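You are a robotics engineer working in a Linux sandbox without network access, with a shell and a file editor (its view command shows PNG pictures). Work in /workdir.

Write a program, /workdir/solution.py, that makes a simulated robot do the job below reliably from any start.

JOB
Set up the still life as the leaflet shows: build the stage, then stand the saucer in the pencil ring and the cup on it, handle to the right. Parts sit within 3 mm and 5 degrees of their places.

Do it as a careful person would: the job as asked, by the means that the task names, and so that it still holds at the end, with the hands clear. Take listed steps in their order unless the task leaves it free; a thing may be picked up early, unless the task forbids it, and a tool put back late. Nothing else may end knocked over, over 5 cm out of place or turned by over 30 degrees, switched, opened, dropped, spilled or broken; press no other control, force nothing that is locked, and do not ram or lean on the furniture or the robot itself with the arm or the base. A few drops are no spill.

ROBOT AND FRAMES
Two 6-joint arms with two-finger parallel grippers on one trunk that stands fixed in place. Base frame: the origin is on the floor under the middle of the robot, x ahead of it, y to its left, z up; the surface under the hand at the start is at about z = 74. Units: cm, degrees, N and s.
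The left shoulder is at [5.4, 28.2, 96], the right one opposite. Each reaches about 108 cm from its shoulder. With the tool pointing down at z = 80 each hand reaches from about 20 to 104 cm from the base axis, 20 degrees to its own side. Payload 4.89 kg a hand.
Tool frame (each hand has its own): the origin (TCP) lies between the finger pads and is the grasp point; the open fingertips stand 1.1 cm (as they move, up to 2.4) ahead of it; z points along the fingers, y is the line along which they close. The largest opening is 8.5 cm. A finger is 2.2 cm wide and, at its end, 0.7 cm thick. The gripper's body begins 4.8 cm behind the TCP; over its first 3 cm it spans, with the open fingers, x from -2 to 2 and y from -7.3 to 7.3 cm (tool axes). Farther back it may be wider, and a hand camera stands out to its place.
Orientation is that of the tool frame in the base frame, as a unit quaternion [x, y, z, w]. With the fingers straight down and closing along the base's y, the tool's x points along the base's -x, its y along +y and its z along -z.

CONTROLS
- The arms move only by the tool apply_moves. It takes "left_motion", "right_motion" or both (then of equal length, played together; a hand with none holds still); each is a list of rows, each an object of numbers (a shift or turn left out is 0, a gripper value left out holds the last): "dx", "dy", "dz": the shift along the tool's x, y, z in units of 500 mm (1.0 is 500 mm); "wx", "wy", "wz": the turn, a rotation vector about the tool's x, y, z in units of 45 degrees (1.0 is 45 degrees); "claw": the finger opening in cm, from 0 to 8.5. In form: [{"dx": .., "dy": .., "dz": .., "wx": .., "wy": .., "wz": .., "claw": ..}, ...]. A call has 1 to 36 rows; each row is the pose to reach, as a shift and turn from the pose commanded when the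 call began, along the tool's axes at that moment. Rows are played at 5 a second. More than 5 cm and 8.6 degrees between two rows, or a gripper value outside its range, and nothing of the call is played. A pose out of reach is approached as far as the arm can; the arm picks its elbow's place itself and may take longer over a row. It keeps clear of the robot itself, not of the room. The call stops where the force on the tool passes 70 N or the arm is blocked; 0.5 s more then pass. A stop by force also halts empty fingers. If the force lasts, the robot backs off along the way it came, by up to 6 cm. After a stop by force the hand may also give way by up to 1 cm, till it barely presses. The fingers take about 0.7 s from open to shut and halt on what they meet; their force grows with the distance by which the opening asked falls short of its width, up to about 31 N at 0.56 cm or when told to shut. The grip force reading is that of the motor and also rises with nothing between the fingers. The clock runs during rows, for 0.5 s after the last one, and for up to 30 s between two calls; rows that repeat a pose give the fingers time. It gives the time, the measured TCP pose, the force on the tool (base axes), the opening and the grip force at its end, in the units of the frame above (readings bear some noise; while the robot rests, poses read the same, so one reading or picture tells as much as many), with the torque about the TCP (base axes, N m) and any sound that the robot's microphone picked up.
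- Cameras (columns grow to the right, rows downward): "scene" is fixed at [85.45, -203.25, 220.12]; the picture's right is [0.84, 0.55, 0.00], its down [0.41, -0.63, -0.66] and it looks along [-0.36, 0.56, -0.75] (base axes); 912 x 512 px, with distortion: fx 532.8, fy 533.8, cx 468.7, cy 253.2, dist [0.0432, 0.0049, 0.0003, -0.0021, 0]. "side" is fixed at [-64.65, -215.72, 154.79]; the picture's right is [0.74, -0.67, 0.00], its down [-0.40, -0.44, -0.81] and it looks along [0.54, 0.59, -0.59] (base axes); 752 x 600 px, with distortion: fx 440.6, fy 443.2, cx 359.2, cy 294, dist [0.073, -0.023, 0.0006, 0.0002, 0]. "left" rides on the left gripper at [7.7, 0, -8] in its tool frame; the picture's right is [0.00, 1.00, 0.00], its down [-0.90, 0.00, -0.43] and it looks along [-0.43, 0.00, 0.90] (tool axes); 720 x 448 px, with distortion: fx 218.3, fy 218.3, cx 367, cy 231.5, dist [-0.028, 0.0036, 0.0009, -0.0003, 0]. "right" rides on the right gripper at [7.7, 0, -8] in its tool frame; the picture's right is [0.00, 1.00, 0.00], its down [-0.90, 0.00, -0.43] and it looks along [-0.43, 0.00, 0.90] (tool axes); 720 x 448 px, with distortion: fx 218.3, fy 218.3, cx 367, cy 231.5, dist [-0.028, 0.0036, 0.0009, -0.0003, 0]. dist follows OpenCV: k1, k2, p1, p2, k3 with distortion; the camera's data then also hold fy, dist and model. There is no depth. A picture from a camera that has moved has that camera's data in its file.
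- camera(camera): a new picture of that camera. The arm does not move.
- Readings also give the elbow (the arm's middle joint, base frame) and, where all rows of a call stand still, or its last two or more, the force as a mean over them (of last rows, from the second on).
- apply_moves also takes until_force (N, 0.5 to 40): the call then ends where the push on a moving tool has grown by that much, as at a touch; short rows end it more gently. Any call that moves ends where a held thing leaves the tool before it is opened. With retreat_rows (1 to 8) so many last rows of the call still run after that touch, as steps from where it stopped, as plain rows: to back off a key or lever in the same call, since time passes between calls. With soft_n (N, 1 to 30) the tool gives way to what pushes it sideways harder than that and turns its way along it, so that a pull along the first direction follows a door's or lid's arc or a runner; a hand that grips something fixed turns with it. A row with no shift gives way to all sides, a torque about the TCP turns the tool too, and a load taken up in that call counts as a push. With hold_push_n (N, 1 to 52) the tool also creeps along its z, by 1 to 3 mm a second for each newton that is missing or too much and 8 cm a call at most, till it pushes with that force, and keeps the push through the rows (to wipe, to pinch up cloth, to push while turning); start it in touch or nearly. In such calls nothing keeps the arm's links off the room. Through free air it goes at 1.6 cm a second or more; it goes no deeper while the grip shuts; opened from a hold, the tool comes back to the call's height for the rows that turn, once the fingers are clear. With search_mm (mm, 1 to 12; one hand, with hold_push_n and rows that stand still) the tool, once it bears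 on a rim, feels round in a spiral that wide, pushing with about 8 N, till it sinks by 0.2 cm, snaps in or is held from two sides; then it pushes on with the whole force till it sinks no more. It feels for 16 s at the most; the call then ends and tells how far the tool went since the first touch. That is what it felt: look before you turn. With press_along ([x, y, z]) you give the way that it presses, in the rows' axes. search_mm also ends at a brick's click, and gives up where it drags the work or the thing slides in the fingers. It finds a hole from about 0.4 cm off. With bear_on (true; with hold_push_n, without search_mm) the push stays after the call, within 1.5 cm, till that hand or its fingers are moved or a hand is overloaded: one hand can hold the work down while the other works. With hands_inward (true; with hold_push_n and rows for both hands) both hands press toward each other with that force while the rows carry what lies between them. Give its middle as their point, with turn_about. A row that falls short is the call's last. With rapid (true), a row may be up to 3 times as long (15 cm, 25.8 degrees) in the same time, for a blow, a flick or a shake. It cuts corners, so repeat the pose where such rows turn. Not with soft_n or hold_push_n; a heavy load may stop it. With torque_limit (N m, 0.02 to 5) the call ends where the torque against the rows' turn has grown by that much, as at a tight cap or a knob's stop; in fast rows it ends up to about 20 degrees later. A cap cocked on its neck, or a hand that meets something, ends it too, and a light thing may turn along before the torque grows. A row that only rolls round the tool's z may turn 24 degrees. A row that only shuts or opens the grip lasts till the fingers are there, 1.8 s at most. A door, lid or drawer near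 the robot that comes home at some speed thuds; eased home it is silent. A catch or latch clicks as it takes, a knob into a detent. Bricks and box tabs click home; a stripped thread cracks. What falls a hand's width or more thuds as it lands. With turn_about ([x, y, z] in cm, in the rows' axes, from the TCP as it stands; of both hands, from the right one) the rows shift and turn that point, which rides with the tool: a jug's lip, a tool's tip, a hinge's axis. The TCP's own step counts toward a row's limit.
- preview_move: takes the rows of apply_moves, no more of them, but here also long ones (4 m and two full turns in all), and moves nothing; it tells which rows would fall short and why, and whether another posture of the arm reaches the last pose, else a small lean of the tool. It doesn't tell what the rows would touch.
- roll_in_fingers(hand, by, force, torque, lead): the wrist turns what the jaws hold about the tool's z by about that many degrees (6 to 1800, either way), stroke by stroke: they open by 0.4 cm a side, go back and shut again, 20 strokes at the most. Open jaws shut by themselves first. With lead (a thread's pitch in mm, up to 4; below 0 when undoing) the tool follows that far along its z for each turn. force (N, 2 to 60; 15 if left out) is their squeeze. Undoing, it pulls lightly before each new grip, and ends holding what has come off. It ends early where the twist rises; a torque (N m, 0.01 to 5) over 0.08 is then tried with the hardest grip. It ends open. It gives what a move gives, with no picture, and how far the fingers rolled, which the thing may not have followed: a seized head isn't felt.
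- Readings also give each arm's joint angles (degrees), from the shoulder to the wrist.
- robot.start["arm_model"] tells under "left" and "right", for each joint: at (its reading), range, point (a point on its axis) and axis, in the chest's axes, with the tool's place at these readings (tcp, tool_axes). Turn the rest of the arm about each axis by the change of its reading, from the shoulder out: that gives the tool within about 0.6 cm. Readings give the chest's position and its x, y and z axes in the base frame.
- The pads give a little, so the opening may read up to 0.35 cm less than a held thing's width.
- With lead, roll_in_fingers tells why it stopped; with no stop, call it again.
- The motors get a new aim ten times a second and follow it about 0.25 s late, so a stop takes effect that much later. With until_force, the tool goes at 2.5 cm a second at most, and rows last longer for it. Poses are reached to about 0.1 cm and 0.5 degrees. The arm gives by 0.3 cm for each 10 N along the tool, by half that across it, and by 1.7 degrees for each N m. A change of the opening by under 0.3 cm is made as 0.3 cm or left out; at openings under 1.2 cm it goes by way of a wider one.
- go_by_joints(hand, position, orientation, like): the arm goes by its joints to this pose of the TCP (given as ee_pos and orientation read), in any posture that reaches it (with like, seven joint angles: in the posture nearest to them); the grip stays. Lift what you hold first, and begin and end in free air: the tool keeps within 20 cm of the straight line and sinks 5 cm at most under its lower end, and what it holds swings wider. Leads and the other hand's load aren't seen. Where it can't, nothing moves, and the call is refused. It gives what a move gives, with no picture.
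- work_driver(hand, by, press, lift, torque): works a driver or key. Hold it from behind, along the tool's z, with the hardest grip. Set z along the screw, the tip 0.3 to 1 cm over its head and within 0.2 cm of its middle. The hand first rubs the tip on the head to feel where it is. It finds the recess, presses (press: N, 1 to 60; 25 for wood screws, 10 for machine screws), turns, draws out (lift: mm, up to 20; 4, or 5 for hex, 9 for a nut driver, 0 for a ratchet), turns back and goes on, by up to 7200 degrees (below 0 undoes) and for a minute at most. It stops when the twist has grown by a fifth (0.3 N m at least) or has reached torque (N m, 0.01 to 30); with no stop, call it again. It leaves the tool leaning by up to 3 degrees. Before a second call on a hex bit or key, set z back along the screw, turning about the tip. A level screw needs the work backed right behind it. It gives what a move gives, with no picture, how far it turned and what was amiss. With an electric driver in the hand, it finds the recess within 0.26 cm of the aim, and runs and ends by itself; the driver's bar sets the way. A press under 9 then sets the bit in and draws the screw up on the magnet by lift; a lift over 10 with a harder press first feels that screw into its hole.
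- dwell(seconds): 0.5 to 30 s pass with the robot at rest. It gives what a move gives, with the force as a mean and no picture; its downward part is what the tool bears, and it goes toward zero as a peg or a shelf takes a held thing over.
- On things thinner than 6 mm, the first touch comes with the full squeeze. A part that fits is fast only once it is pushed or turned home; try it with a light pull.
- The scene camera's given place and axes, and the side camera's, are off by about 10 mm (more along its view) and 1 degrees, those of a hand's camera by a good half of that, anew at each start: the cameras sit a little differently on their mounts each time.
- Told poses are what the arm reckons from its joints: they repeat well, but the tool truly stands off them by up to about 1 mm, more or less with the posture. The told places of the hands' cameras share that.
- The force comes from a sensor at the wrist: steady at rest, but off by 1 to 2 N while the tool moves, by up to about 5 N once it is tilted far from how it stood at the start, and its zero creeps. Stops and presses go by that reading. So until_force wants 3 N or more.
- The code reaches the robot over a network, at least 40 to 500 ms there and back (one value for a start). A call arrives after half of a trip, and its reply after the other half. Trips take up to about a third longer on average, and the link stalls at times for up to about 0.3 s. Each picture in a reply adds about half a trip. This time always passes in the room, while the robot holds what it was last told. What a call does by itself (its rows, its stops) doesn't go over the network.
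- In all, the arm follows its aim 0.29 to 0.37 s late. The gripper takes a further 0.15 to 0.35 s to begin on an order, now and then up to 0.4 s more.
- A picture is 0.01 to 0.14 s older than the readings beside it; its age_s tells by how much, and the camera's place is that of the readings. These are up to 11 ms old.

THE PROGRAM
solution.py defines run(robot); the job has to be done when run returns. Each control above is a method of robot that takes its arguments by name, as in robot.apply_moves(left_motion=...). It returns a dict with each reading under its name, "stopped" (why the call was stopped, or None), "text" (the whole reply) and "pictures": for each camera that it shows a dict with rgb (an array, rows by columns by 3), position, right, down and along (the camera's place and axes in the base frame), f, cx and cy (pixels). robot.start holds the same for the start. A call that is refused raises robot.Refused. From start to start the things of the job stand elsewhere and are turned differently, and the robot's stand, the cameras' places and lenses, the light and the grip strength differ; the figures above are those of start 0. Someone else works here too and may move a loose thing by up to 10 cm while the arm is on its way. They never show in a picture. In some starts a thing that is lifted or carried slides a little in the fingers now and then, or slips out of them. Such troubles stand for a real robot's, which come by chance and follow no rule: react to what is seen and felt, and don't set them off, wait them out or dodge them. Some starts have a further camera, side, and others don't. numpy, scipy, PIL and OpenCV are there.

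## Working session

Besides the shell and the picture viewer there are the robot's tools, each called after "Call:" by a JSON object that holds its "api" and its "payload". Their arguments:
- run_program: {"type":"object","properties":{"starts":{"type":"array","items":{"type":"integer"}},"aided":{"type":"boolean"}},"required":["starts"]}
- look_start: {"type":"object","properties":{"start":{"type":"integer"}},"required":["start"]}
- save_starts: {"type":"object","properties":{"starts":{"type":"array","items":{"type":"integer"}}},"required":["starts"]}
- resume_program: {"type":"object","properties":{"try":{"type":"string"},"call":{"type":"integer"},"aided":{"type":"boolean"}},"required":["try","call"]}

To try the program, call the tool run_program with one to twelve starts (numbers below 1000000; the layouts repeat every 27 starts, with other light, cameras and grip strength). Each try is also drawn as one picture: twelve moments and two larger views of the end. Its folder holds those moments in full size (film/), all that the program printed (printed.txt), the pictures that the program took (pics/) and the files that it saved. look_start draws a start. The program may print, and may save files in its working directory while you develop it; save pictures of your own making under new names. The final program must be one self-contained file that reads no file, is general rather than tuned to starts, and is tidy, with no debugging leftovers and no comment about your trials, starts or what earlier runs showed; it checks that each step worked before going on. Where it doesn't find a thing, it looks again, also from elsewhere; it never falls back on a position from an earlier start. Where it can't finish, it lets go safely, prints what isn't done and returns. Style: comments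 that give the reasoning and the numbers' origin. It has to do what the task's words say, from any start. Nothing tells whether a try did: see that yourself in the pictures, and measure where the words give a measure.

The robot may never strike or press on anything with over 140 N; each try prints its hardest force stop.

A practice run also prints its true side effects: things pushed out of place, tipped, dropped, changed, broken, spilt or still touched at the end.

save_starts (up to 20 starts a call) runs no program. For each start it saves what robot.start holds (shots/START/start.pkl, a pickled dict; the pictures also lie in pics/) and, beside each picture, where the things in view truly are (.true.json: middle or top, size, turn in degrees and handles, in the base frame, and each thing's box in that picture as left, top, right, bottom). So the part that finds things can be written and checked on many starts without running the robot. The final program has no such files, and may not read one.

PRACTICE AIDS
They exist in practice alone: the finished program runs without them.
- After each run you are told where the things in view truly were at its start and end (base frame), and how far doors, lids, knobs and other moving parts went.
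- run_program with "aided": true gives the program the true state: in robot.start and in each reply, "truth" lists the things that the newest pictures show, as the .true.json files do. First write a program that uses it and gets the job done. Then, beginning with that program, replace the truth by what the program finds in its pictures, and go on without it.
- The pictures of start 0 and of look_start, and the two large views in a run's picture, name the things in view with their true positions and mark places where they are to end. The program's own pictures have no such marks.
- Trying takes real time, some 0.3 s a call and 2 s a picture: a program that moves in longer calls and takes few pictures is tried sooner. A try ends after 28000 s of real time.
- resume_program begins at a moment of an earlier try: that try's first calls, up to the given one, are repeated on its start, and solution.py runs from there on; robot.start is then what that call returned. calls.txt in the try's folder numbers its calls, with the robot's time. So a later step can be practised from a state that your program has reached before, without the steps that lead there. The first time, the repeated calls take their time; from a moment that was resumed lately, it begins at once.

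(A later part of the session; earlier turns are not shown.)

Call:
{"api": "run_program", "payload": {"starts": [27,28,30,35,37,38,39,40,41,42,46,48], "aided": true}}

```text
start 27: the program ran to its end; ended at 90 s after 47 calls; force stops 0; side effects: none; picture: runs/009_start27/film.png
truly, at the start (base frame, cm): stage floor middle [85.9, 4.2, 76.2], turned 100.0 degrees; grooved post middle [87.1, 43.8, 84.9], turned -86.0 degrees; grooved post middle [87.5, 36.8, 84.9], turned -86.0 degrees; grooved post middle [88.0, 29.8, 84.9], turned -86.0 degrees; orange back panel middle [94.4, -25.9, 82.6], turned -86.0 degrees; black side panel middle [73.4, 23.5, 82.6], turned 4.0 degrees; long cap rail middle [101.1, -30.1, 75.2], turned 80.0 degrees; short cap rail middle [71.2, 33.9, 75.9], turned -52.0 degrees; small saucer middle [66.8, -18.3, 76.2], turned -82.0 degrees; small coffee cup middle [84.9, -36.4, 77.8], turned -67.0 degrees; still life work board middle [79.7, 4.2, 75.7], turned -86.0 degrees
truly, at the end (base frame, cm): stage floor middle [85.9, 4.2, 76.2], turned 100.0 degrees; grooved post middle [87.1, 43.8, 84.9], turned -86.0 degrees; grooved post middle [87.5, 36.8, 84.9], turned -86.0 degrees; grooved post middle [88.0, 29.8, 84.9], turned -86.0 degrees; orange back panel middle [94.4, -25.9, 82.6], turned -86.0 degrees; black side panel middle [73.4, 23.5, 82.6], turned 4.0 degrees; long cap rail middle [101.1, -30.1, 75.2], turned 80.0 degrees; short cap rail middle [71.2, 33.9, 75.9], turned -52.0 degrees; small saucer middle [66.8, -18.3, 76.2], turned -82.0 degrees; small coffee cup middle [84.9, -36.4, 77.8], turned -67.0 degrees

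start 28: the program ran to its end; ended at 92 s after 47 calls; force stops 0; side effects: none; picture: runs/009_start28/film.png
truly, at the start (base frame, cm): stage floor middle [71.9, 9.4, 76.2], turned 15.0 degrees; grooved post middle [89.5, 43.4, 84.9], turned -87.0 degrees; grooved post middle [89.9, 36.4, 84.9], turned -87.0 degrees; grooved post middle [90.3, 29.4, 84.9], turned -87.0 degrees; orange back panel middle [96.4, -26.3, 82.6], turned -87.0 degrees; black side panel middle [75.7, 23.3, 82.6], turned 3.0 degrees; long cap rail middle [88.2, -28.5, 75.9], turned -104.0 degrees; short cap rail middle [75.2, 35.6, 75.9], turned 49.0 degrees; small saucer middle [66.2, -18.5, 76.0], turned 44.0 degrees; small coffee cup middle [76.8, -39.5, 77.8], turned -10.0 degrees; still life work board middle [81.8, 3.9, 75.7], turned -87.0 degrees
truly, at the end (base frame, cm): stage floor middle [71.9, 9.4, 76.2], turned 15.0 degrees; grooved post middle [89.5, 43.4, 84.9], turned -87.0 degrees; grooved post middle [89.9, 36.4, 84.9], turned -87.0 degrees; grooved post middle [90.3, 29.4, 84.9], turned -87.0 degrees; orange back panel middle [96.4, -26.3, 82.6], turned -87.0 degrees; black side panel middle [75.7, 23.3, 82.6], turned 3.0 degrees; long cap rail middle [88.2, -28.5, 75.9], turned -104.0 degrees; short cap rail middle [75.2, 35.6, 75.9], turned 49.0 degrees; small saucer middle [66.2, -18.5, 76.0], turned 44.0 degrees; small coffee cup middle [76.8, -39.5, 77.8], turned -10.0 degrees

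start 30: the program ran to its end; ended at 83 s after 47 calls; force stops 0; side effects: none; picture: runs/009_start30/film.png
truly, at the start (base frame, cm): stage floor middle [71.6, -1.5, 76.2], turned -177.0 degrees; grooved post middle [91.6, 39.6, 84.9], turned -91.0 degrees; grooved post middle [91.5, 32.6, 84.9], turned -91.0 degrees; grooved post middle [91.4, 25.6, 84.9], turned -91.0 degrees; orange back panel middle [93.3, -30.4, 82.6], turned -91.0 degrees; black side panel middle [76.3, 20.6, 82.6], turned -1.0 degrees; long cap rail middle [69.9, -33.4, 75.9], turned -5.0 degrees; short cap rail middle [76.1, 33.1, 75.9], turned -27.0 degrees; small saucer middle [72.0, -20.2, 76.2], turned -100.0 degrees; small coffee cup middle [70.3, -48.5, 76.1], turned -33.0 degrees
truly, at the end (base frame, cm): stage floor middle [71.6, -1.5, 76.2], turned -177.0 degrees; grooved post middle [91.6, 39.6, 84.9], turned -91.0 degrees; grooved post middle [91.5, 32.6, 84.9], turned -91.0 degrees; grooved post middle [91.4, 25.6, 84.9], turned -91.0 degrees; orange back panel middle [93.3, -30.4, 82.6], turned -91.0 degrees; black side panel middle [76.3, 20.6, 82.6], turned -1.0 degrees; long cap rail middle [69.9, -33.4, 75.9], turned -5.0 degrees; short cap rail middle [76.1, 33.1, 75.9], turned -27.0 degrees; small saucer middle [72.0, -20.2, 76.2], turned -100.0 degrees; small coffee cup middle [70.3, -48.5, 76.1], turned -33.0 degrees

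start 35: the program ran to its end; ended at 90 s after 47 calls; force stops 0; side effects: none; picture: runs/009_start35/film.png
truly, at the start (base frame, cm): stage floor middle [71.8, 7.0, 76.2], turned 166.0 degrees; grooved post middle [91.1, 40.0, 84.9], turned -89.0 degrees; grooved post middle [91.2, 33.0, 84.9], turned -89.0 degrees; grooved post middle [91.3, 26.0, 84.9], turned -89.0 degrees; orange back panel middle [94.8, -29.9, 82.6], turned -89.0 degrees; black side panel middle [76.4, 20.6, 82.6], turned 1.0 degrees; long cap rail middle [87.5, -29.0, 75.9], turned -89.0 degrees; short cap rail middle [98.7, 34.3, 75.3], turned 5.0 degrees; small saucer middle [76.5, -18.7, 76.2], turned -44.0 degrees; small coffee cup middle [70.2, -38.1, 77.8], turned -105.0 degrees; still life work board middle [81.6, 0.9, 75.7], turned -89.0 degrees
truly, at the end (base frame, cm): stage floor middle [71.8, 7.0, 76.2], turned 166.0 degrees; grooved post middle [91.1, 40.0, 84.9], turned -89.0 degrees; grooved post middle [91.2, 33.0, 84.9], turned -89.0 degrees; grooved post middle [91.3, 26.0, 84.9], turned -89.0 degrees; orange back panel middle [94.8, -29.9, 82.6], turned -89.0 degrees; black side panel middle [76.4, 20.6, 82.6], turned 1.0 degrees; long cap rail middle [87.5, -29.0, 75.9], turned -89.0 degrees; short cap rail middle [98.7, 34.3, 75.3], turned 5.0 degrees; small saucer middle [76.5, -18.7, 76.2], turned -44.0 degrees; small coffee cup middle [70.2, -38.1, 77.8], turned -105.0 degrees

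start 37: the program ran to its end; ended at 101 s after 47 calls; force stops 0; side effects: none; picture: runs/009_start37/film.png
truly, at the start (base frame, cm): stage floor middle [86.0, 4.9, 76.2], turned -87.0 degrees; grooved post middle [93.3, 44.4, 84.9], turned -87.0 degrees; grooved post middle [93.7, 37.4, 84.9], turned -87.0 degrees; grooved post middle [94.1, 30.4, 84.9], turned -87.0 degrees; orange back panel middle [100.0, -25.3, 82.6], turned -87.0 degrees; black side panel middle [79.4, 24.3, 82.6], turned 3.0 degrees; long cap rail middle [94.0, -32.0, 75.9], turned -75.0 degrees; short cap rail middle [69.9, 19.0, 75.9], turned 93.0 degrees; small saucer middle [81.4, -16.9, 76.2], turned 98.0 degrees; small coffee cup middle [80.7, -38.2, 77.8], turned -129.0 degrees
truly, at the end (base frame, cm): stage floor middle [86.0, 4.9, 76.2], turned -87.0 degrees; grooved post middle [93.3, 44.4, 84.9], turned -87.0 degrees; grooved post middle [93.7, 37.4, 84.9], turned -87.0 degrees; grooved post middle [94.1, 30.4, 84.9], turned -87.0 degrees; orange back panel middle [100.0, -25.3, 82.6], turned -87.0 degrees; black side panel middle [79.4, 24.3, 82.6], turned 3.0 degrees; long cap rail middle [94.0, -32.0, 75.9], turned -75.0 degrees; short cap rail middle [69.9, 19.0, 75.9], turned 93.0 degrees; small saucer middle [81.4, -16.9, 76.2], turned 98.0 degrees; small coffee cup middle [80.7, -38.2, 77.8], turned -129.0 degrees

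start 38: the program ran to its end; ended at 86 s after 46 calls; force stops 0; side effects: none; picture: runs/009_start38/film.png
truly, at the start (base frame, cm): stage floor middle [73.9, -4.1, 76.2], turned 31.0 degrees; grooved post middle [92.0, 35.0, 84.9], turned -90.0 degrees; grooved post middle [92.0, 28.0, 84.9], turned -90.0 degrees; grooved post middle [92.0, 21.0, 84.9], turned -90.0 degrees; orange back panel middle [94.8, -35.0, 82.6], turned -90.0 degrees; black side panel middle [77.0, 15.7, 82.6], turned 0.0 degrees; long cap rail middle [82.4, -31.4, 75.9], turned 89.0 degrees; short cap rail middle [83.8, 32.4, 75.9], turned -19.0 degrees; small saucer middle [71.4, -26.9, 76.2], turned 11.0 degrees; small coffee cup middle [78.2, -53.3, 76.1], turned -172.0 degrees
truly, at the end (base frame, cm): stage floor middle [73.9, -4.1, 76.2], turned 31.0 degrees; grooved post middle [92.0, 35.0, 84.9], turned -90.0 degrees; grooved post middle [92.0, 28.0, 84.9], turned -90.0 degrees; grooved post middle [92.0, 21.0, 84.9], turned -90.0 degrees; orange back panel middle [94.8, -35.0, 82.6], turned -90.0 degrees; black side panel middle [77.0, 15.7, 82.6], turned 0.0 degrees; long cap rail middle [82.4, -31.4, 75.9], turned 89.0 degrees; short cap rail middle [83.8, 32.4, 75.9], turned -19.0 degrees; small saucer middle [71.4, -26.9, 76.2], turned 11.0 degrees; small coffee cup middle [78.2, -53.3, 76.1], turned -172.0 degrees

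start 39: the program ran to its end; ended at 91 s after 47 calls; force stops 0; side effects: none; picture: runs/009_start39/film.png
truly, at the start (base frame, cm): stage floor middle [73.0, -6.1, 76.2], turned 98.0 degrees; grooved post middle [92.0, 35.0, 84.9], turned -90.0 degrees; grooved post middle [92.0, 28.0, 84.9], turned -90.0 degrees; grooved post middle [92.0, 21.0, 84.9], turned -90.0 degrees; orange back panel middle [94.8, -35.0, 82.6], turned -90.0 degrees; black side panel middle [77.0, 15.7, 82.6], turned 0.0 degrees; long cap rail middle [82.2, -31.8, 75.9], turned 98.0 degrees; short cap rail middle [73.2, 26.0, 75.9], turned 135.0 degrees; small saucer middle [65.0, -29.0, 75.9], turned 174.0 degrees; small coffee cup middle [68.5, -49.3, 76.3], turned 161.0 degrees
truly, at the end (base frame, cm): stage floor middle [73.0, -6.1, 76.2], turned 98.0 degrees; grooved post middle [92.0, 35.0, 84.9], turned -90.0 degrees; grooved post middle [92.0, 28.0, 84.9], turned -90.0 degrees; grooved post middle [92.0, 21.0, 84.9], turned -90.0 degrees; orange back panel middle [94.8, -35.0, 82.6], turned -90.0 degrees; black side panel middle [77.0, 15.7, 82.6], turned 0.0 degrees; long cap rail middle [82.2, -31.8, 75.9], turned 98.0 degrees; short cap rail middle [73.2, 26.0, 75.9], turned 135.0 degrees; small saucer middle [65.0, -29.0, 75.9], turned 174.0 degrees; small coffee cup middle [68.5, -49.3, 76.3], turned 161.0 degrees

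start 40: the program ran to its end; ended at 84 s after 46 calls; force stops 0; side effects: none; picture: runs/009_start40/film.png
truly, at the start (base frame, cm): stage floor middle [74.0, 2.7, 76.2], turned 74.0 degrees; grooved post middle [90.4, 42.8, 84.9], turned -92.0 degrees; grooved post middle [90.1, 35.8, 84.9], turned -92.0 degrees; grooved post middle [89.8, 28.8, 84.9], turned -92.0 degrees; orange back panel middle [90.2, -27.3, 82.6], turned -92.0 degrees; black side panel middle [74.6, 24.2, 82.6], turned -2.0 degrees; long cap rail middle [101.1, -33.1, 74.7], turned 84.0 degrees; short cap rail middle [85.1, 27.9, 75.9], turned 177.0 degrees; small saucer middle [76.0, -19.6, 76.2], turned 96.0 degrees; small coffee cup middle [69.7, -38.4, 77.8], turned -51.0 degrees; still life work board middle [78.8, 4.3, 75.7], turned -92.0 degrees
truly, at the end (base frame, cm): stage floor middle [74.0, 2.7, 76.2], turned 74.0 degrees; grooved post middle [90.4, 42.8, 84.9], turned -92.0 degrees; grooved post middle [90.1, 35.8, 84.9], turned -92.0 degrees; grooved post middle [89.8, 28.8, 84.9], turned -92.0 degrees; orange back panel middle [90.2, -27.3, 82.6], turned -92.0 degrees; black side panel middle [74.6, 24.2, 82.6], turned -2.0 degrees; long cap rail middle [101.1, -33.1, 74.7], turned 84.0 degrees; short cap rail middle [85.1, 27.9, 75.9], turned 177.0 degrees; small saucer middle [76.0, -19.6, 76.2], turned 96.0 degrees; small coffee cup middle [69.7, -38.4, 77.8], turned -51.0 degrees

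start 41: the program ran to its end; ended at 91 s after 47 calls; force stops 0; side effects: none; picture: runs/009_start41/film.png
truly, at the start (base frame, cm): stage floor middle [74.8, -1.3, 76.2], turned 72.0 degrees; grooved post middle [88.6, 39.0, 84.9], turned -88.0 degrees; grooved post middle [88.8, 32.0, 84.9], turned -88.0 degrees; grooved post middle [89.1, 25.0, 84.9], turned -88.0 degrees; orange back panel middle [93.4, -30.9, 82.6], turned -88.0 degrees; black side panel middle [74.2, 19.3, 82.6], turned 2.0 degrees; long cap rail middle [101.9, -27.7, 74.7], turned -85.0 degrees; short cap rail middle [70.0, 31.8, 75.9], turned 125.0 degrees; small saucer middle [73.4, -23.0, 76.2], turned -88.0 degrees; small coffee cup middle [79.9, -47.8, 76.1], turned 4.0 degrees
truly, at the end (base frame, cm): stage floor middle [74.8, -1.3, 76.2], turned 72.0 degrees; grooved post middle [88.6, 39.0, 84.9], turned -88.0 degrees; grooved post middle [88.8, 32.0, 84.9], turned -88.0 degrees; grooved post middle [89.1, 25.0, 84.9], turned -88.0 degrees; orange back panel middle [93.4, -30.9, 82.6], turned -88.0 degrees; black side panel middle [74.2, 19.3, 82.6], turned 2.0 degrees; long cap rail middle [101.9, -27.7, 74.7], turned -85.0 degrees; short cap rail middle [70.0, 31.8, 75.9], turned 125.0 degrees; small saucer middle [73.4, -23.0, 76.2], turned -88.0 degrees; small coffee cup middle [79.9, -47.8, 76.1], turned 4.0 degrees

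start 42: the program ran to its end; ended at 95 s after 47 calls; force stops 0; side effects: none; picture: runs/009_start42/film.png
truly, at the start (base frame, cm): stage floor middle [71.9, 4.9, 76.2], turned -85.0 degrees; grooved post middle [92.0, 40.0, 84.9], turned -90.0 degrees; grooved post middle [92.0, 33.0, 84.9], turned -90.0 degrees; grooved post middle [92.0, 26.0, 84.9], turned -90.0 degrees; orange back panel middle [94.7, -30.0, 82.6], turned -90.0 degrees; black side panel middle [77.0, 20.7, 82.6], turned 0.0 degrees; long cap rail middle [88.9, -31.3, 75.9], turned -88.0 degrees; short cap rail middle [75.7, 41.0, 75.9], turned 177.0 degrees; small saucer middle [75.0, -21.5, 76.2], turned -90.0 degrees; small coffee cup middle [74.3, -45.0, 76.6], turned -158.0 degrees; still life work board middle [82.0, 1.0, 75.7], turned -90.0 degrees
truly, at the end (base frame, cm): stage floor middle [71.9, 4.9, 76.2], turned -85.0 degrees; grooved post middle [92.0, 40.0, 84.9], turned -90.0 degrees; grooved post middle [92.0, 33.0, 84.9], turned -90.0 degrees; grooved post middle [92.0, 26.0, 84.9], turned -90.0 degrees; orange back panel middle [94.7, -30.0, 82.6], turned -90.0 degrees; black side panel middle [77.0, 20.7, 82.6], turned 0.0 degrees; long cap rail middle [88.9, -31.3, 75.9], turned -88.0 degrees; short cap rail middle [75.7, 41.0, 75.9], turned 177.0 degrees; small saucer middle [75.0, -21.5, 76.2], turned -90.0 degrees; small coffee cup middle [74.3, -45.0, 76.6], turned -158.0 degrees

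start 46: the program ran to its end; ended at 88 s after 47 calls; force stops 0; side effects: none; picture: runs/009_start46/film.png
truly, at the start (base frame, cm): stage floor middle [85.4, -1.7, 76.2], turned 20.0 degrees; grooved post middle [94.8, 35.0, 84.9], turned -95.0 degrees; grooved post middle [94.1, 28.0, 84.9], turned -95.0 degrees; grooved post middle [93.5, 21.1, 84.9], turned -95.0 degrees; orange back panel middle [91.2, -35.0, 82.6], turned -95.0 degrees; black side panel middle [78.1, 17.2, 82.6], turned -5.0 degrees; long cap rail middle [96.1, -31.7, 75.2], turned -95.0 degrees; short cap rail middle [76.3, 27.5, 75.9], turned -122.0 degrees; small saucer middle [70.7, -24.5, 76.2], turned 17.0 degrees; small coffee cup middle [77.5, -44.3, 77.8], turned -143.0 degrees; still life work board middle [81.3, -2.9, 75.7], turned -95.0 degrees
truly, at the end (base frame, cm): stage floor middle [85.4, -1.7, 76.2], turned 20.0 degrees; grooved post middle [94.8, 35.0, 84.9], turned -95.0 degrees; grooved post middle [94.1, 28.0, 84.9], turned -95.0 degrees; grooved post middle [93.5, 21.1, 84.9], turned -95.0 degrees; orange back panel middle [91.2, -35.0, 82.6], turned -95.0 degrees; black side panel middle [78.1, 17.2, 82.6], turned -5.0 degrees; long cap rail middle [96.1, -31.7, 75.2], turned -95.0 degrees; short cap rail middle [76.3, 27.5, 75.9], turned -122.0 degrees; small saucer middle [70.7, -24.5, 76.2], turned 17.0 degrees; small coffee cup middle [77.5, -44.3, 77.8], turned -143.0 degrees

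start 48: the program ran to its end; ended at 99 s after 47 calls; force stops 0; side effects: none; picture: runs/009_start48/film.png
truly, at the start (base frame, cm): stage floor middle [78.8, 6.3, 76.2], turned 168.0 degrees; grooved post middle [92.4, 45.3, 84.9], turned -92.0 degrees; grooved post middle [92.2, 38.3, 84.9], turned -92.0 degrees; grooved post middle [92.0, 31.3, 84.9], turned -92.0 degrees; orange back panel middle [93.1, -24.8, 82.6], turned -92.0 degrees; black side panel middle [76.8, 26.5, 82.6], turned -2.0 degrees; long cap rail middle [100.1, -31.7, 74.7], turned 102.0 degrees; short cap rail middle [73.3, 43.3, 75.9], turned -122.0 degrees; small saucer middle [75.5, -14.0, 76.2], turned 75.0 degrees; small coffee cup middle [76.6, -42.1, 77.6], turned 11.0 degrees
truly, at the end (base frame, cm): stage floor middle [78.8, 6.3, 76.2], turned 168.0 degrees; grooved post middle [92.4, 45.3, 84.9], turned -92.0 degrees; grooved post middle [92.2, 38.3, 84.9], turned -92.0 degrees; grooved post middle [92.0, 31.3, 84.9], turned -92.0 degrees; orange back panel middle [93.1, -24.8, 82.6], turned -92.0 degrees; black side panel middle [76.8, 26.5, 82.6], turned -2.0 degrees; long cap rail middle [100.1, -31.7, 74.7], turned 102.0 degrees; short cap rail middle [73.3, 43.3, 75.9], turned -122.0 degrees; small saucer middle [75.5, -14.0, 76.2], turned 75.0 degrees; small coffee cup middle [76.6, -42.1, 77.6], turned 11.0 degrees
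```

```bash
cd /workdir; ls -la . src dev; ls runs; cat src/a_shapes.py
```

```text
.:
total 56
drwxr-xr-x  8 agent agent  4096 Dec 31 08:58 .
drwxr-xr-x 22 root  root   4096 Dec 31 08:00 ..
drwxr-xr-x  2 agent agent  4096 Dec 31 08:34 dev
drwxr-xr-x  2 agent agent  4096 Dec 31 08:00 pics
drwxr-xr-x 20 agent agent  4096 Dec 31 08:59 runs
drwxr-xr-x 29 agent agent  4096 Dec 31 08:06 shots
-rw-r--r--  1 agent agent 24198 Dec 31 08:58 solution.py
drwxr-xr-x  2 agent agent  4096 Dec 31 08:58 src
drwxr-xr-x  3 agent agent  4096 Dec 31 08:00 start0

dev:
total 36
drwxr-xr-x 2 agent agent 4096 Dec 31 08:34 .
drwxr-xr-x 8 agent agent 4096 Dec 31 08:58 ..
-rw-r--r-- 1 agent agent 2670 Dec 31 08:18 base.py
-rw-r--r-- 1 agent agent  312 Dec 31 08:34 cal0.npy
-rw-r--r-- 1 agent agent  590 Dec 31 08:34 m0.py
-rw-r--r-- 1 agent agent 3736 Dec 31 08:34 meas.py
-rw-r--r-- 1 agent agent  798 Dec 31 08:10 mont.py
-rw-r--r-- 1 agent agent  888 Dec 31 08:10 rel.py
-rw-r--r-- 1 agent agent  833 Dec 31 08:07 truth.py

src:
total 32
drwxr-xr-x 2 agent agent  4096 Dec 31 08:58 .
drwxr-xr-x 8 agent agent  4096 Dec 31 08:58 ..
-rw-r--r-- 1 agent agent 14980 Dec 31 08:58 a_shapes.py
-rw-r--r-- 1 agent agent  7170 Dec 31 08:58 b_arms.py
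003_start0
004_start0
005_start0
006_start0
007_start0
008_start0
009_start27
009_start28
009_start30
009_start35
009_start37
009_start38
009_start39
009_start40
009_start41
009_start42
009_start46
009_start48
"""Set up the still life: build the stage, then stand the saucer and the cup on it.

The leaflet's steps are: 1 floor, 2 three posts, 3 orange back panel, 4 black side panel,
5 long cap rail, 6 short cap rail, 7 saucer in the ring, 8 cup with its handle to the right.

Every thing has a small model. It is found by its colour in the hand cameras' pictures and
then measured by fitting the model's edges; the cameras' mounts are calibrated on the stage
floor first. The floor is too wide for the jaws, so its first post serves as a handle to turn
it to face the robot, which makes the stage's right the robot's right. A carried part is
measured again over its place by both cameras, set in by feel and looked at afterwards.

Units are cm, degrees and N. A pose is a 4 x 4 matrix in the base frame.
"""
import itertools

import cv2
import numpy as np
from scipy.spatial.transform import Rotation

# ------------------------------------------------------------------------------- geometry

X, Y, Z = np.eye(3)
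ORIGIN = np.zeros(3)


def length(v):
    return np.linalg.norm(v, axis=-1)


def unit(v):
    v = np.asarray(v, float)
    return v / np.maximum(length(v), 1e-9)[..., None]


def frame(axes=None, at=ORIGIN):
    pose = np.eye(4)
    if axes is not None:
        pose[:3, :3] = axes
    pose[:3, 3] = at
    return pose


def shift(by):
    return frame(at=by)


def turn(rotvec, about=ORIGIN):
    """The motion that turns by a rotation vector, in degrees, about a point."""
    axes = Rotation.from_rotvec(np.array(rotvec, float), degrees=True).as_matrix()
    return frame(axes, about - axes @ about)


def inverse(pose):
    return frame(pose[:3, :3].T, -pose[:3, 3] @ pose[:3, :3])


def apply(pose, points):
    return np.asarray(points, float) @ pose[:3, :3].T + pose[:3, 3]


def place(pose):
    return pose[..., :3, 3]


def turn_between(a, b):
    """The rotation vector, in degrees and base axes, that turns pose a like pose b."""
    return Rotation.from_matrix(b[:3, :3] @ a[:3, :3].T).as_rotvec(degrees=True)


def swing(a, b):
    """The shortest rotation vector, in degrees, that takes direction a to direction b."""
    normal = np.cross(a, b)
    return unit(normal) * np.degrees(np.arctan2(length(normal), np.dot(a, b)))


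def yaw_of(pose):
    return np.degrees(np.arctan2(pose[1, 0], pose[0, 0]))


def tilt_of(pose):
    return length(swing(pose[:3, 2], Z))


def level(at, yaw):
    return shift(at) @ turn(Z * yaw)


def wrap(angle, period=360.0):
    return (angle + period / 2) % period - period / 2


def ring(count):
    """Level unit vectors all round."""
    angle = (np.arange(count) + 0.5) * 2 * np.pi / count
    return np.stack([np.cos(angle), np.sin(angle), 0 * angle], 1)


class Solids:
    """A set of boxes, each a pose and three half sizes, for clearances and lines of sight."""

    def __init__(self, boxes):
        # A box far under the room's floor keeps the arrays from being empty.
        boxes = list(boxes) or [(shift(-500 * Z), np.ones(3))]
        self.axes = np.hstack([pose[:3, :3] for pose, _ in boxes]).astype(np.float32)
        self.offset = np.array([place(pose) @ pose[:3, :3] for pose, _ in boxes], np.float32)
        self.half = np.array([half for _, half in boxes], np.float32)

    def local(self, points):
        points = np.asarray(points, np.float32)
        return (points @ self.axes).reshape(len(points), len(self.half), 3) - self.offset

    def distance(self, points):
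        """From each point to the nearest box; below zero inside one."""
        flat = np.reshape(points, (-1, 3))
        out = np.empty(len(flat))
        for i in range(0, len(flat), 4000):
            x, y, z = np.moveaxis(np.abs(self.local(flat[i:i + 4000])) - self.half, -1, 0)
            outside = np.sqrt(sum(np.maximum(d, 0) ** 2 for d in (x, y, z)))
            out[i:i + 4000] = (outside + np.minimum(np.maximum(np.maximum(x, y), z), 0)).min(1)
        return out.reshape(np.shape(points)[:-1])

    def hide(self, eye, points):
        """Which of the points have a box between them and the eye."""
        start = self.local(points)
        way = self.local([eye]) - start
        way[np.abs(way) < 1e-6] = 1e-6
        a, b = (-self.half - start) / way, (self.half - start) / way
        enter, leave = np.minimum(a, b).max(2), np.maximum(a, b).min(2)
        return ((enter < leave) & (leave > 0) & (enter < 1)).any(1)


# ----------------------------------------------------------------------- the things' models
# All sizes are the parts' own, measured in calibrated close views.

SPAN_X, SPAN_Y = 9.8, 7.8           # from the floor's middle to its sockets
POST_HEIGHT, TENON, PEG = 15.0, 1.6, 1.8
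PANEL_HEIGHT, RAIL_HEIGHT = 14.8, 1.4
FLOOR_HEIGHT, BOARD_HEIGHT = 2.0, 1.2
PENCIL_RING = np.array([0.5, -1.25, 0.02])
SAUCER_WELL = 0.4                   # height of the saucer's well over its foot
BENCH_Z = 74.0                      # as the job states it; the calibration refines it


class Shape:
    """Boxes that fill a thing, and points on the edges that a camera sees of it.

    An edge point has a direction, the normals of the two faces that meet there and, for a
    mark on a face, the side that is darker. A point on a tube has a radius instead: its two
    outlines depend on the eye, as do those of a wall that is turned about z.
    """

    def __init__(self, colour):
        self.colour = colour
        self.boxes = []
        self.edges = np.zeros((0, 5, 3))
        self.tubes = np.zeros((0, 8))
        self.wall = np.zeros((0, 2))
        self.hull = np.zeros((0, 3))

    def line(self, a, b, face, other=None, dark=ORIGIN, step=0.6):
        a, b = np.array(a, float), np.array(b, float)
        count = max(2, int(round(length(b - a) / step)))
        rest = [unit(b - a), face, face if other is None else other, dark]
        rows = [[a + (b - a) * (k + 1) / (count + 1)] + rest for k in range(count)]
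        self.edges = np.concatenate([self.edges, rows])

    def block(self, low, high, edges=True, step=0.6):
        low, high = np.array(low, float), np.array(high, float)
        middle, half = (low + high) / 2, (high - low) / 2
        self.boxes.append((shift(middle), half))
        for along, u, v in ((X, Y, Z), (Y, Z, X), (Z, X, Y)):
            for su, sv in itertools.product((-1, 1), repeat=2):
                centre, reach = middle + (su * u + sv * v) * half, along * half
                count = 2 + int(length(reach) / 0.8)
                self.hull = np.vstack([self.hull, np.linspace(centre - reach, centre + reach, count)])
                if edges:
                    self.line(centre - reach, centre + reach, su * u, sv * v,
                              step=min(step, max(0.3, length(reach) / 4)))

    def oblong(self, x0, x1, y0, y1, dark_inside, step):
        """A rectangular mark on the face z = 0."""
        corners = np.array([[x0, y0, 0], [x1, y0, 0], [x1, y1, 0], [x0, y1, 0]])
        for a, b in zip(corners, np.roll(corners, -1, 0)):
            inward = np.cross(Z, unit(b - a))
            self.line(a, b, Z, dark=inward if dark_inside else -inward, step=step)

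    def hole(self, centre, radius, face):
        rows = [[centre + radius * out, np.cross(Z, out), face, face, -out] for out in ring(10)]
        self.edges = np.concatenate([self.edges, rows])

    def tube(self, points, radius, inner_outline=True):
        points = np.array(points, float)
        rows = np.c_[points, unit(np.gradient(points, axis=0, edge_order=2)),
                     np.tile([radius, inner_outline], (len(points), 1))]
        self.tubes = np.vstack([self.tubes, rows])

    def drum(self, radius, z0, z1):
        """An upright cylinder, filled by four boxes that make an octagon."""
        half = np.array([0.95 * radius, 0.39 * radius, (z1 - z0) / 2])
        self.boxes += [(level(Z * (z0 + z1) / 2, yaw), half) for yaw in (0, 45, 90, 135)]
        self.hull = np.vstack([self.hull] + [radius * ring(20) + z * Z for z in (z0, z1)])

    def drop_seams(self):
        """Forget the edges at which two of the boxes join flush."""
        point, _, face, other, _ = np.moveaxis(self.edges, 1, 0)
        solids, across = Solids(self.boxes), 0.05 * (face - other)
        covered = np.minimum(solids.distance(point + across), solids.distance(point - across))
        self.edges = self.edges[covered > -0.01]

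    def outline(self, eye):
        """The edges that face an eye: point, direction, side, kind (all in the thing's frame).

        The side points out of the thing at an OUTLINE and to the darker side at a MARK.
        """
        point, along, face, other, dark = np.moveaxis(self.edges, 1, 0)
        sight = unit(eye - point)
        a, b = (face * sight).sum(1), (other * sight).sum(1)
        is_mark = dark.any(1)
        kind = np.where(is_mark, MARK, np.where((a > 0) & (b > 0), CREASE, OUTLINE))
        side = np.where(is_mark[:, None], dark, face + other)
        seen = np.where(is_mark, a > 0.2, (a > 0) | (b > 0))
        parts = [(point[seen], along[seen], side[seen], kind[seen])]
        centre, along, radius = self.tubes[:, :3], self.tubes[:, 3:6], self.tubes[:, 6:7]
        across = np.cross(along, unit(eye - centre))
        for sign in (-1, 1):
            side = sign * unit(across)
            outward = (side * centre)[:, :2].sum(1) > 0
            seen = (length(across) > 0.3) & (outward | (self.tubes[:, 7] > 0))
            parts.append(((centre + radius * side)[seen], along[seen], side[seen],
                          np.full(seen.sum(), OUTLINE)))
        if len(self.wall):
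            parts += self.wall_outline(eye)
        return [np.concatenate(column) for column in zip(*parts)]

    def wall_outline(self, eye):
        """Where the line of sight grazes the turned wall, on either side."""
        r, z = self.wall.T
        slope = np.gradient(r, z)
        cosine = (r + slope * (eye[2] - z)) / max(length(eye[:2]), 1e-6)
        seen = np.abs(cosine) < 0.95
        r, z, slope = r[seen, None], z[seen, None], slope[seen, None]
        parts = []
        for sign in (-1, 1):
            angle = np.arctan2(eye[1], eye[0]) + sign * np.arccos(cosine[seen])
            out = np.stack([np.cos(angle), np.sin(angle), 0 * angle], 1)
            point, normal = r * out + z * Z, unit(out - slope * Z)
            parts.append((point, unit(np.cross(normal, eye - point)), normal,
                          np.full(len(point), OUTLINE)))
        return parts


MARK, OUTLINE, CREASE = range(3)
# Back left (where both walls meet), back right, front left; x is the stage's right, y its back.
SOCKETS = np.array([[-SPAN_X, SPAN_Y, 0], [SPAN_X, SPAN_Y, 0], [-SPAN_X, -SPAN_Y, 0]])


def board_shape():
    """The work board, from the middle of its top, with the posts' rack and the two stands."""
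    shape = Shape("grey")
    shape.block([-43, -16, -BOARD_HEIGHT], [43, 16, 0], step=1.5)
    shape.edges = shape.edges[shape.edges[:, 0, 2] == 0]
    shape.block([-41.5, 7.9, 0], [-22.5, 12.1, 2.1], edges=False)
    shape.block([27.5, 11.3, 0], [34.5, 14.7, 2.2], edges=False)
    shape.block([-21.7, -8.5, 0], [-18.3, -1.5, 2.2], edges=False)
    return shape


def floor_shape():
    """The stage floor, from the middle of its top, with its sheet of paper and its sockets."""
    shape = Shape("brown")
    shape.block([-11.5, -9.5, -FLOOR_HEIGHT], [11.5, 9.5, 0], step=0.9)
    shape.edges = shape.edges[shape.edges[:, 0, 2] > -FLOOR_HEIGHT]
    shape.oblong(-8.04, 9.04, -8.79, 6.29, False, 0.7)
    for x, y, _ in SOCKETS:
        shape.oblong(x - 0.72, x + 0.72, y - 0.72, y + 0.72, True, 0.5)
    return shape


def post_shape():
    """A post, from its lower shoulder, with a groove 0.5 wide in each face."""
    shape = Shape("pine")
    shape.block([-1.2, -1.2, 0], [1.2, 1.2, POST_HEIGHT], step=0.7)
    shape.block([-0.68, -0.68, -TENON], [0.68, 0.68, 0])
    shape.drop_seams()
    for face, sign in itertools.product((X, Y, -X, -Y), (-1, 1)):
        across = sign * np.cross(Z, face)
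        lip = 1.2 * face + 0.25 * across
        shape.line(lip, lip + POST_HEIGHT * Z, face, dark=-across, step=0.9)
    shape.block([-0.26, -0.26, POST_HEIGHT], [0.26, 0.26, POST_HEIGHT + PEG], edges=False)
    shape.tube(np.outer(POST_HEIGHT + np.linspace(0.5, 1.5, 5), Z), 0.375)
    return shape


def panel_shape(width, colour):
    """A panel, from the middle of its lower edge."""
    shape = Shape(colour)
    shape.block([-width / 2, -0.2, 0], [width / 2, 0.2, PANEL_HEIGHT])
    return shape


def rail_shape(span, lap_below):
    """A cap rail, from the middle of its underside; its half lap is at the -x end."""
    shape = Shape("brown")
    z0, z1 = (0, RAIL_HEIGHT / 2) if lap_below else (RAIL_HEIGHT / 2, RAIL_HEIGHT)
    shape.block([1.2 - span, -1.2, 0], [span + 1.2, 1.2, RAIL_HEIGHT])
    shape.block([-1.2 - span, -1.2, z0], [1.2 - span, 1.2, z1])
    shape.drop_seams()
    for x, low, high in ((span, 0, RAIL_HEIGHT), (-span, z0, z1)):
        shape.hole(x * X + high * Z, 0.45, Z)
        shape.hole(x * X + low * Z, 0.45, -Z)
    return shape


def saucer_shape():
    """The saucer, from the middle of its foot."""
    shape = Shape("white")
    shape.drum(3.0, 0, 1.0)
    shape.drum(5.8, 1.0, 1.8)
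    shape.tube(5.83 * ring(72) + 1.92 * Z, 0.13, inner_outline=False)
    return shape


CUP_WALL = np.array([[1.55, 0], [1.58, 0.6], [2.1, 1.05], [2.6, 1.7], [2.9, 2.7], [3.03, 4.0],
                     [3.06, 5.2]])
CUP_HANDLE = np.array([[3.4, 0, 4.45], [3.8, 0, 4.55], [4.2, 0, 4.55], [4.6, 0, 4.42],
                       [4.92, 0, 4.15], [5.1, 0, 3.78], [5.12, 0, 3.38], [4.95, 0, 3.0],
                       [4.65, 0, 2.7], [4.27, 0, 2.48], [3.87, 0, 2.32], [3.45, 0, 2.17]])


def cup_shape():
    """The cup, from the middle of its foot; the handle points along x."""
    shape = Shape("stone")
    shape.drum(1.55, 0, 1.4)
    shape.drum(2.75, 1.4, 4.9)
    shape.block([3.0, -0.15, 2.2], [5.2, 0.15, 4.6], edges=False)
    heights = np.arange(1.1, 4.8, 0.3)
    shape.wall = np.c_[np.interp(heights, CUP_WALL[:, 1], CUP_WALL[:, 0]), heights]
    shape.tube(2.92 * ring(48) + 5.06 * Z, 0.15)
    shape.tube(CUP_HANDLE, 0.29)
    return shape


class Thing:
    """A thing of the job. Its pose is None for as long as it has not been found."""

    def __init__(self, name, shape):
        self.name, self.shape, self.pose = name, shape, None

    @property
    def at(self):
        return place(self.pose)

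    @property
    def middle(self):
        hull = self.shape.hull
        return apply(self.pose, (hull.min(0) + hull.max(0)) / 2)

    def boxes(self):
        if self.pose is None:
            return []
        return [(self.pose @ local, half) for local, half in self.shape.boxes]


def solids_of(things):
    return Solids(box for thing in things for box in thing.boxes())


class Trouble(Exception):
    """A step did not work out; it may be tried again from a new look."""


class Slipped(Trouble):
    """The carried thing has left the fingers."""
```

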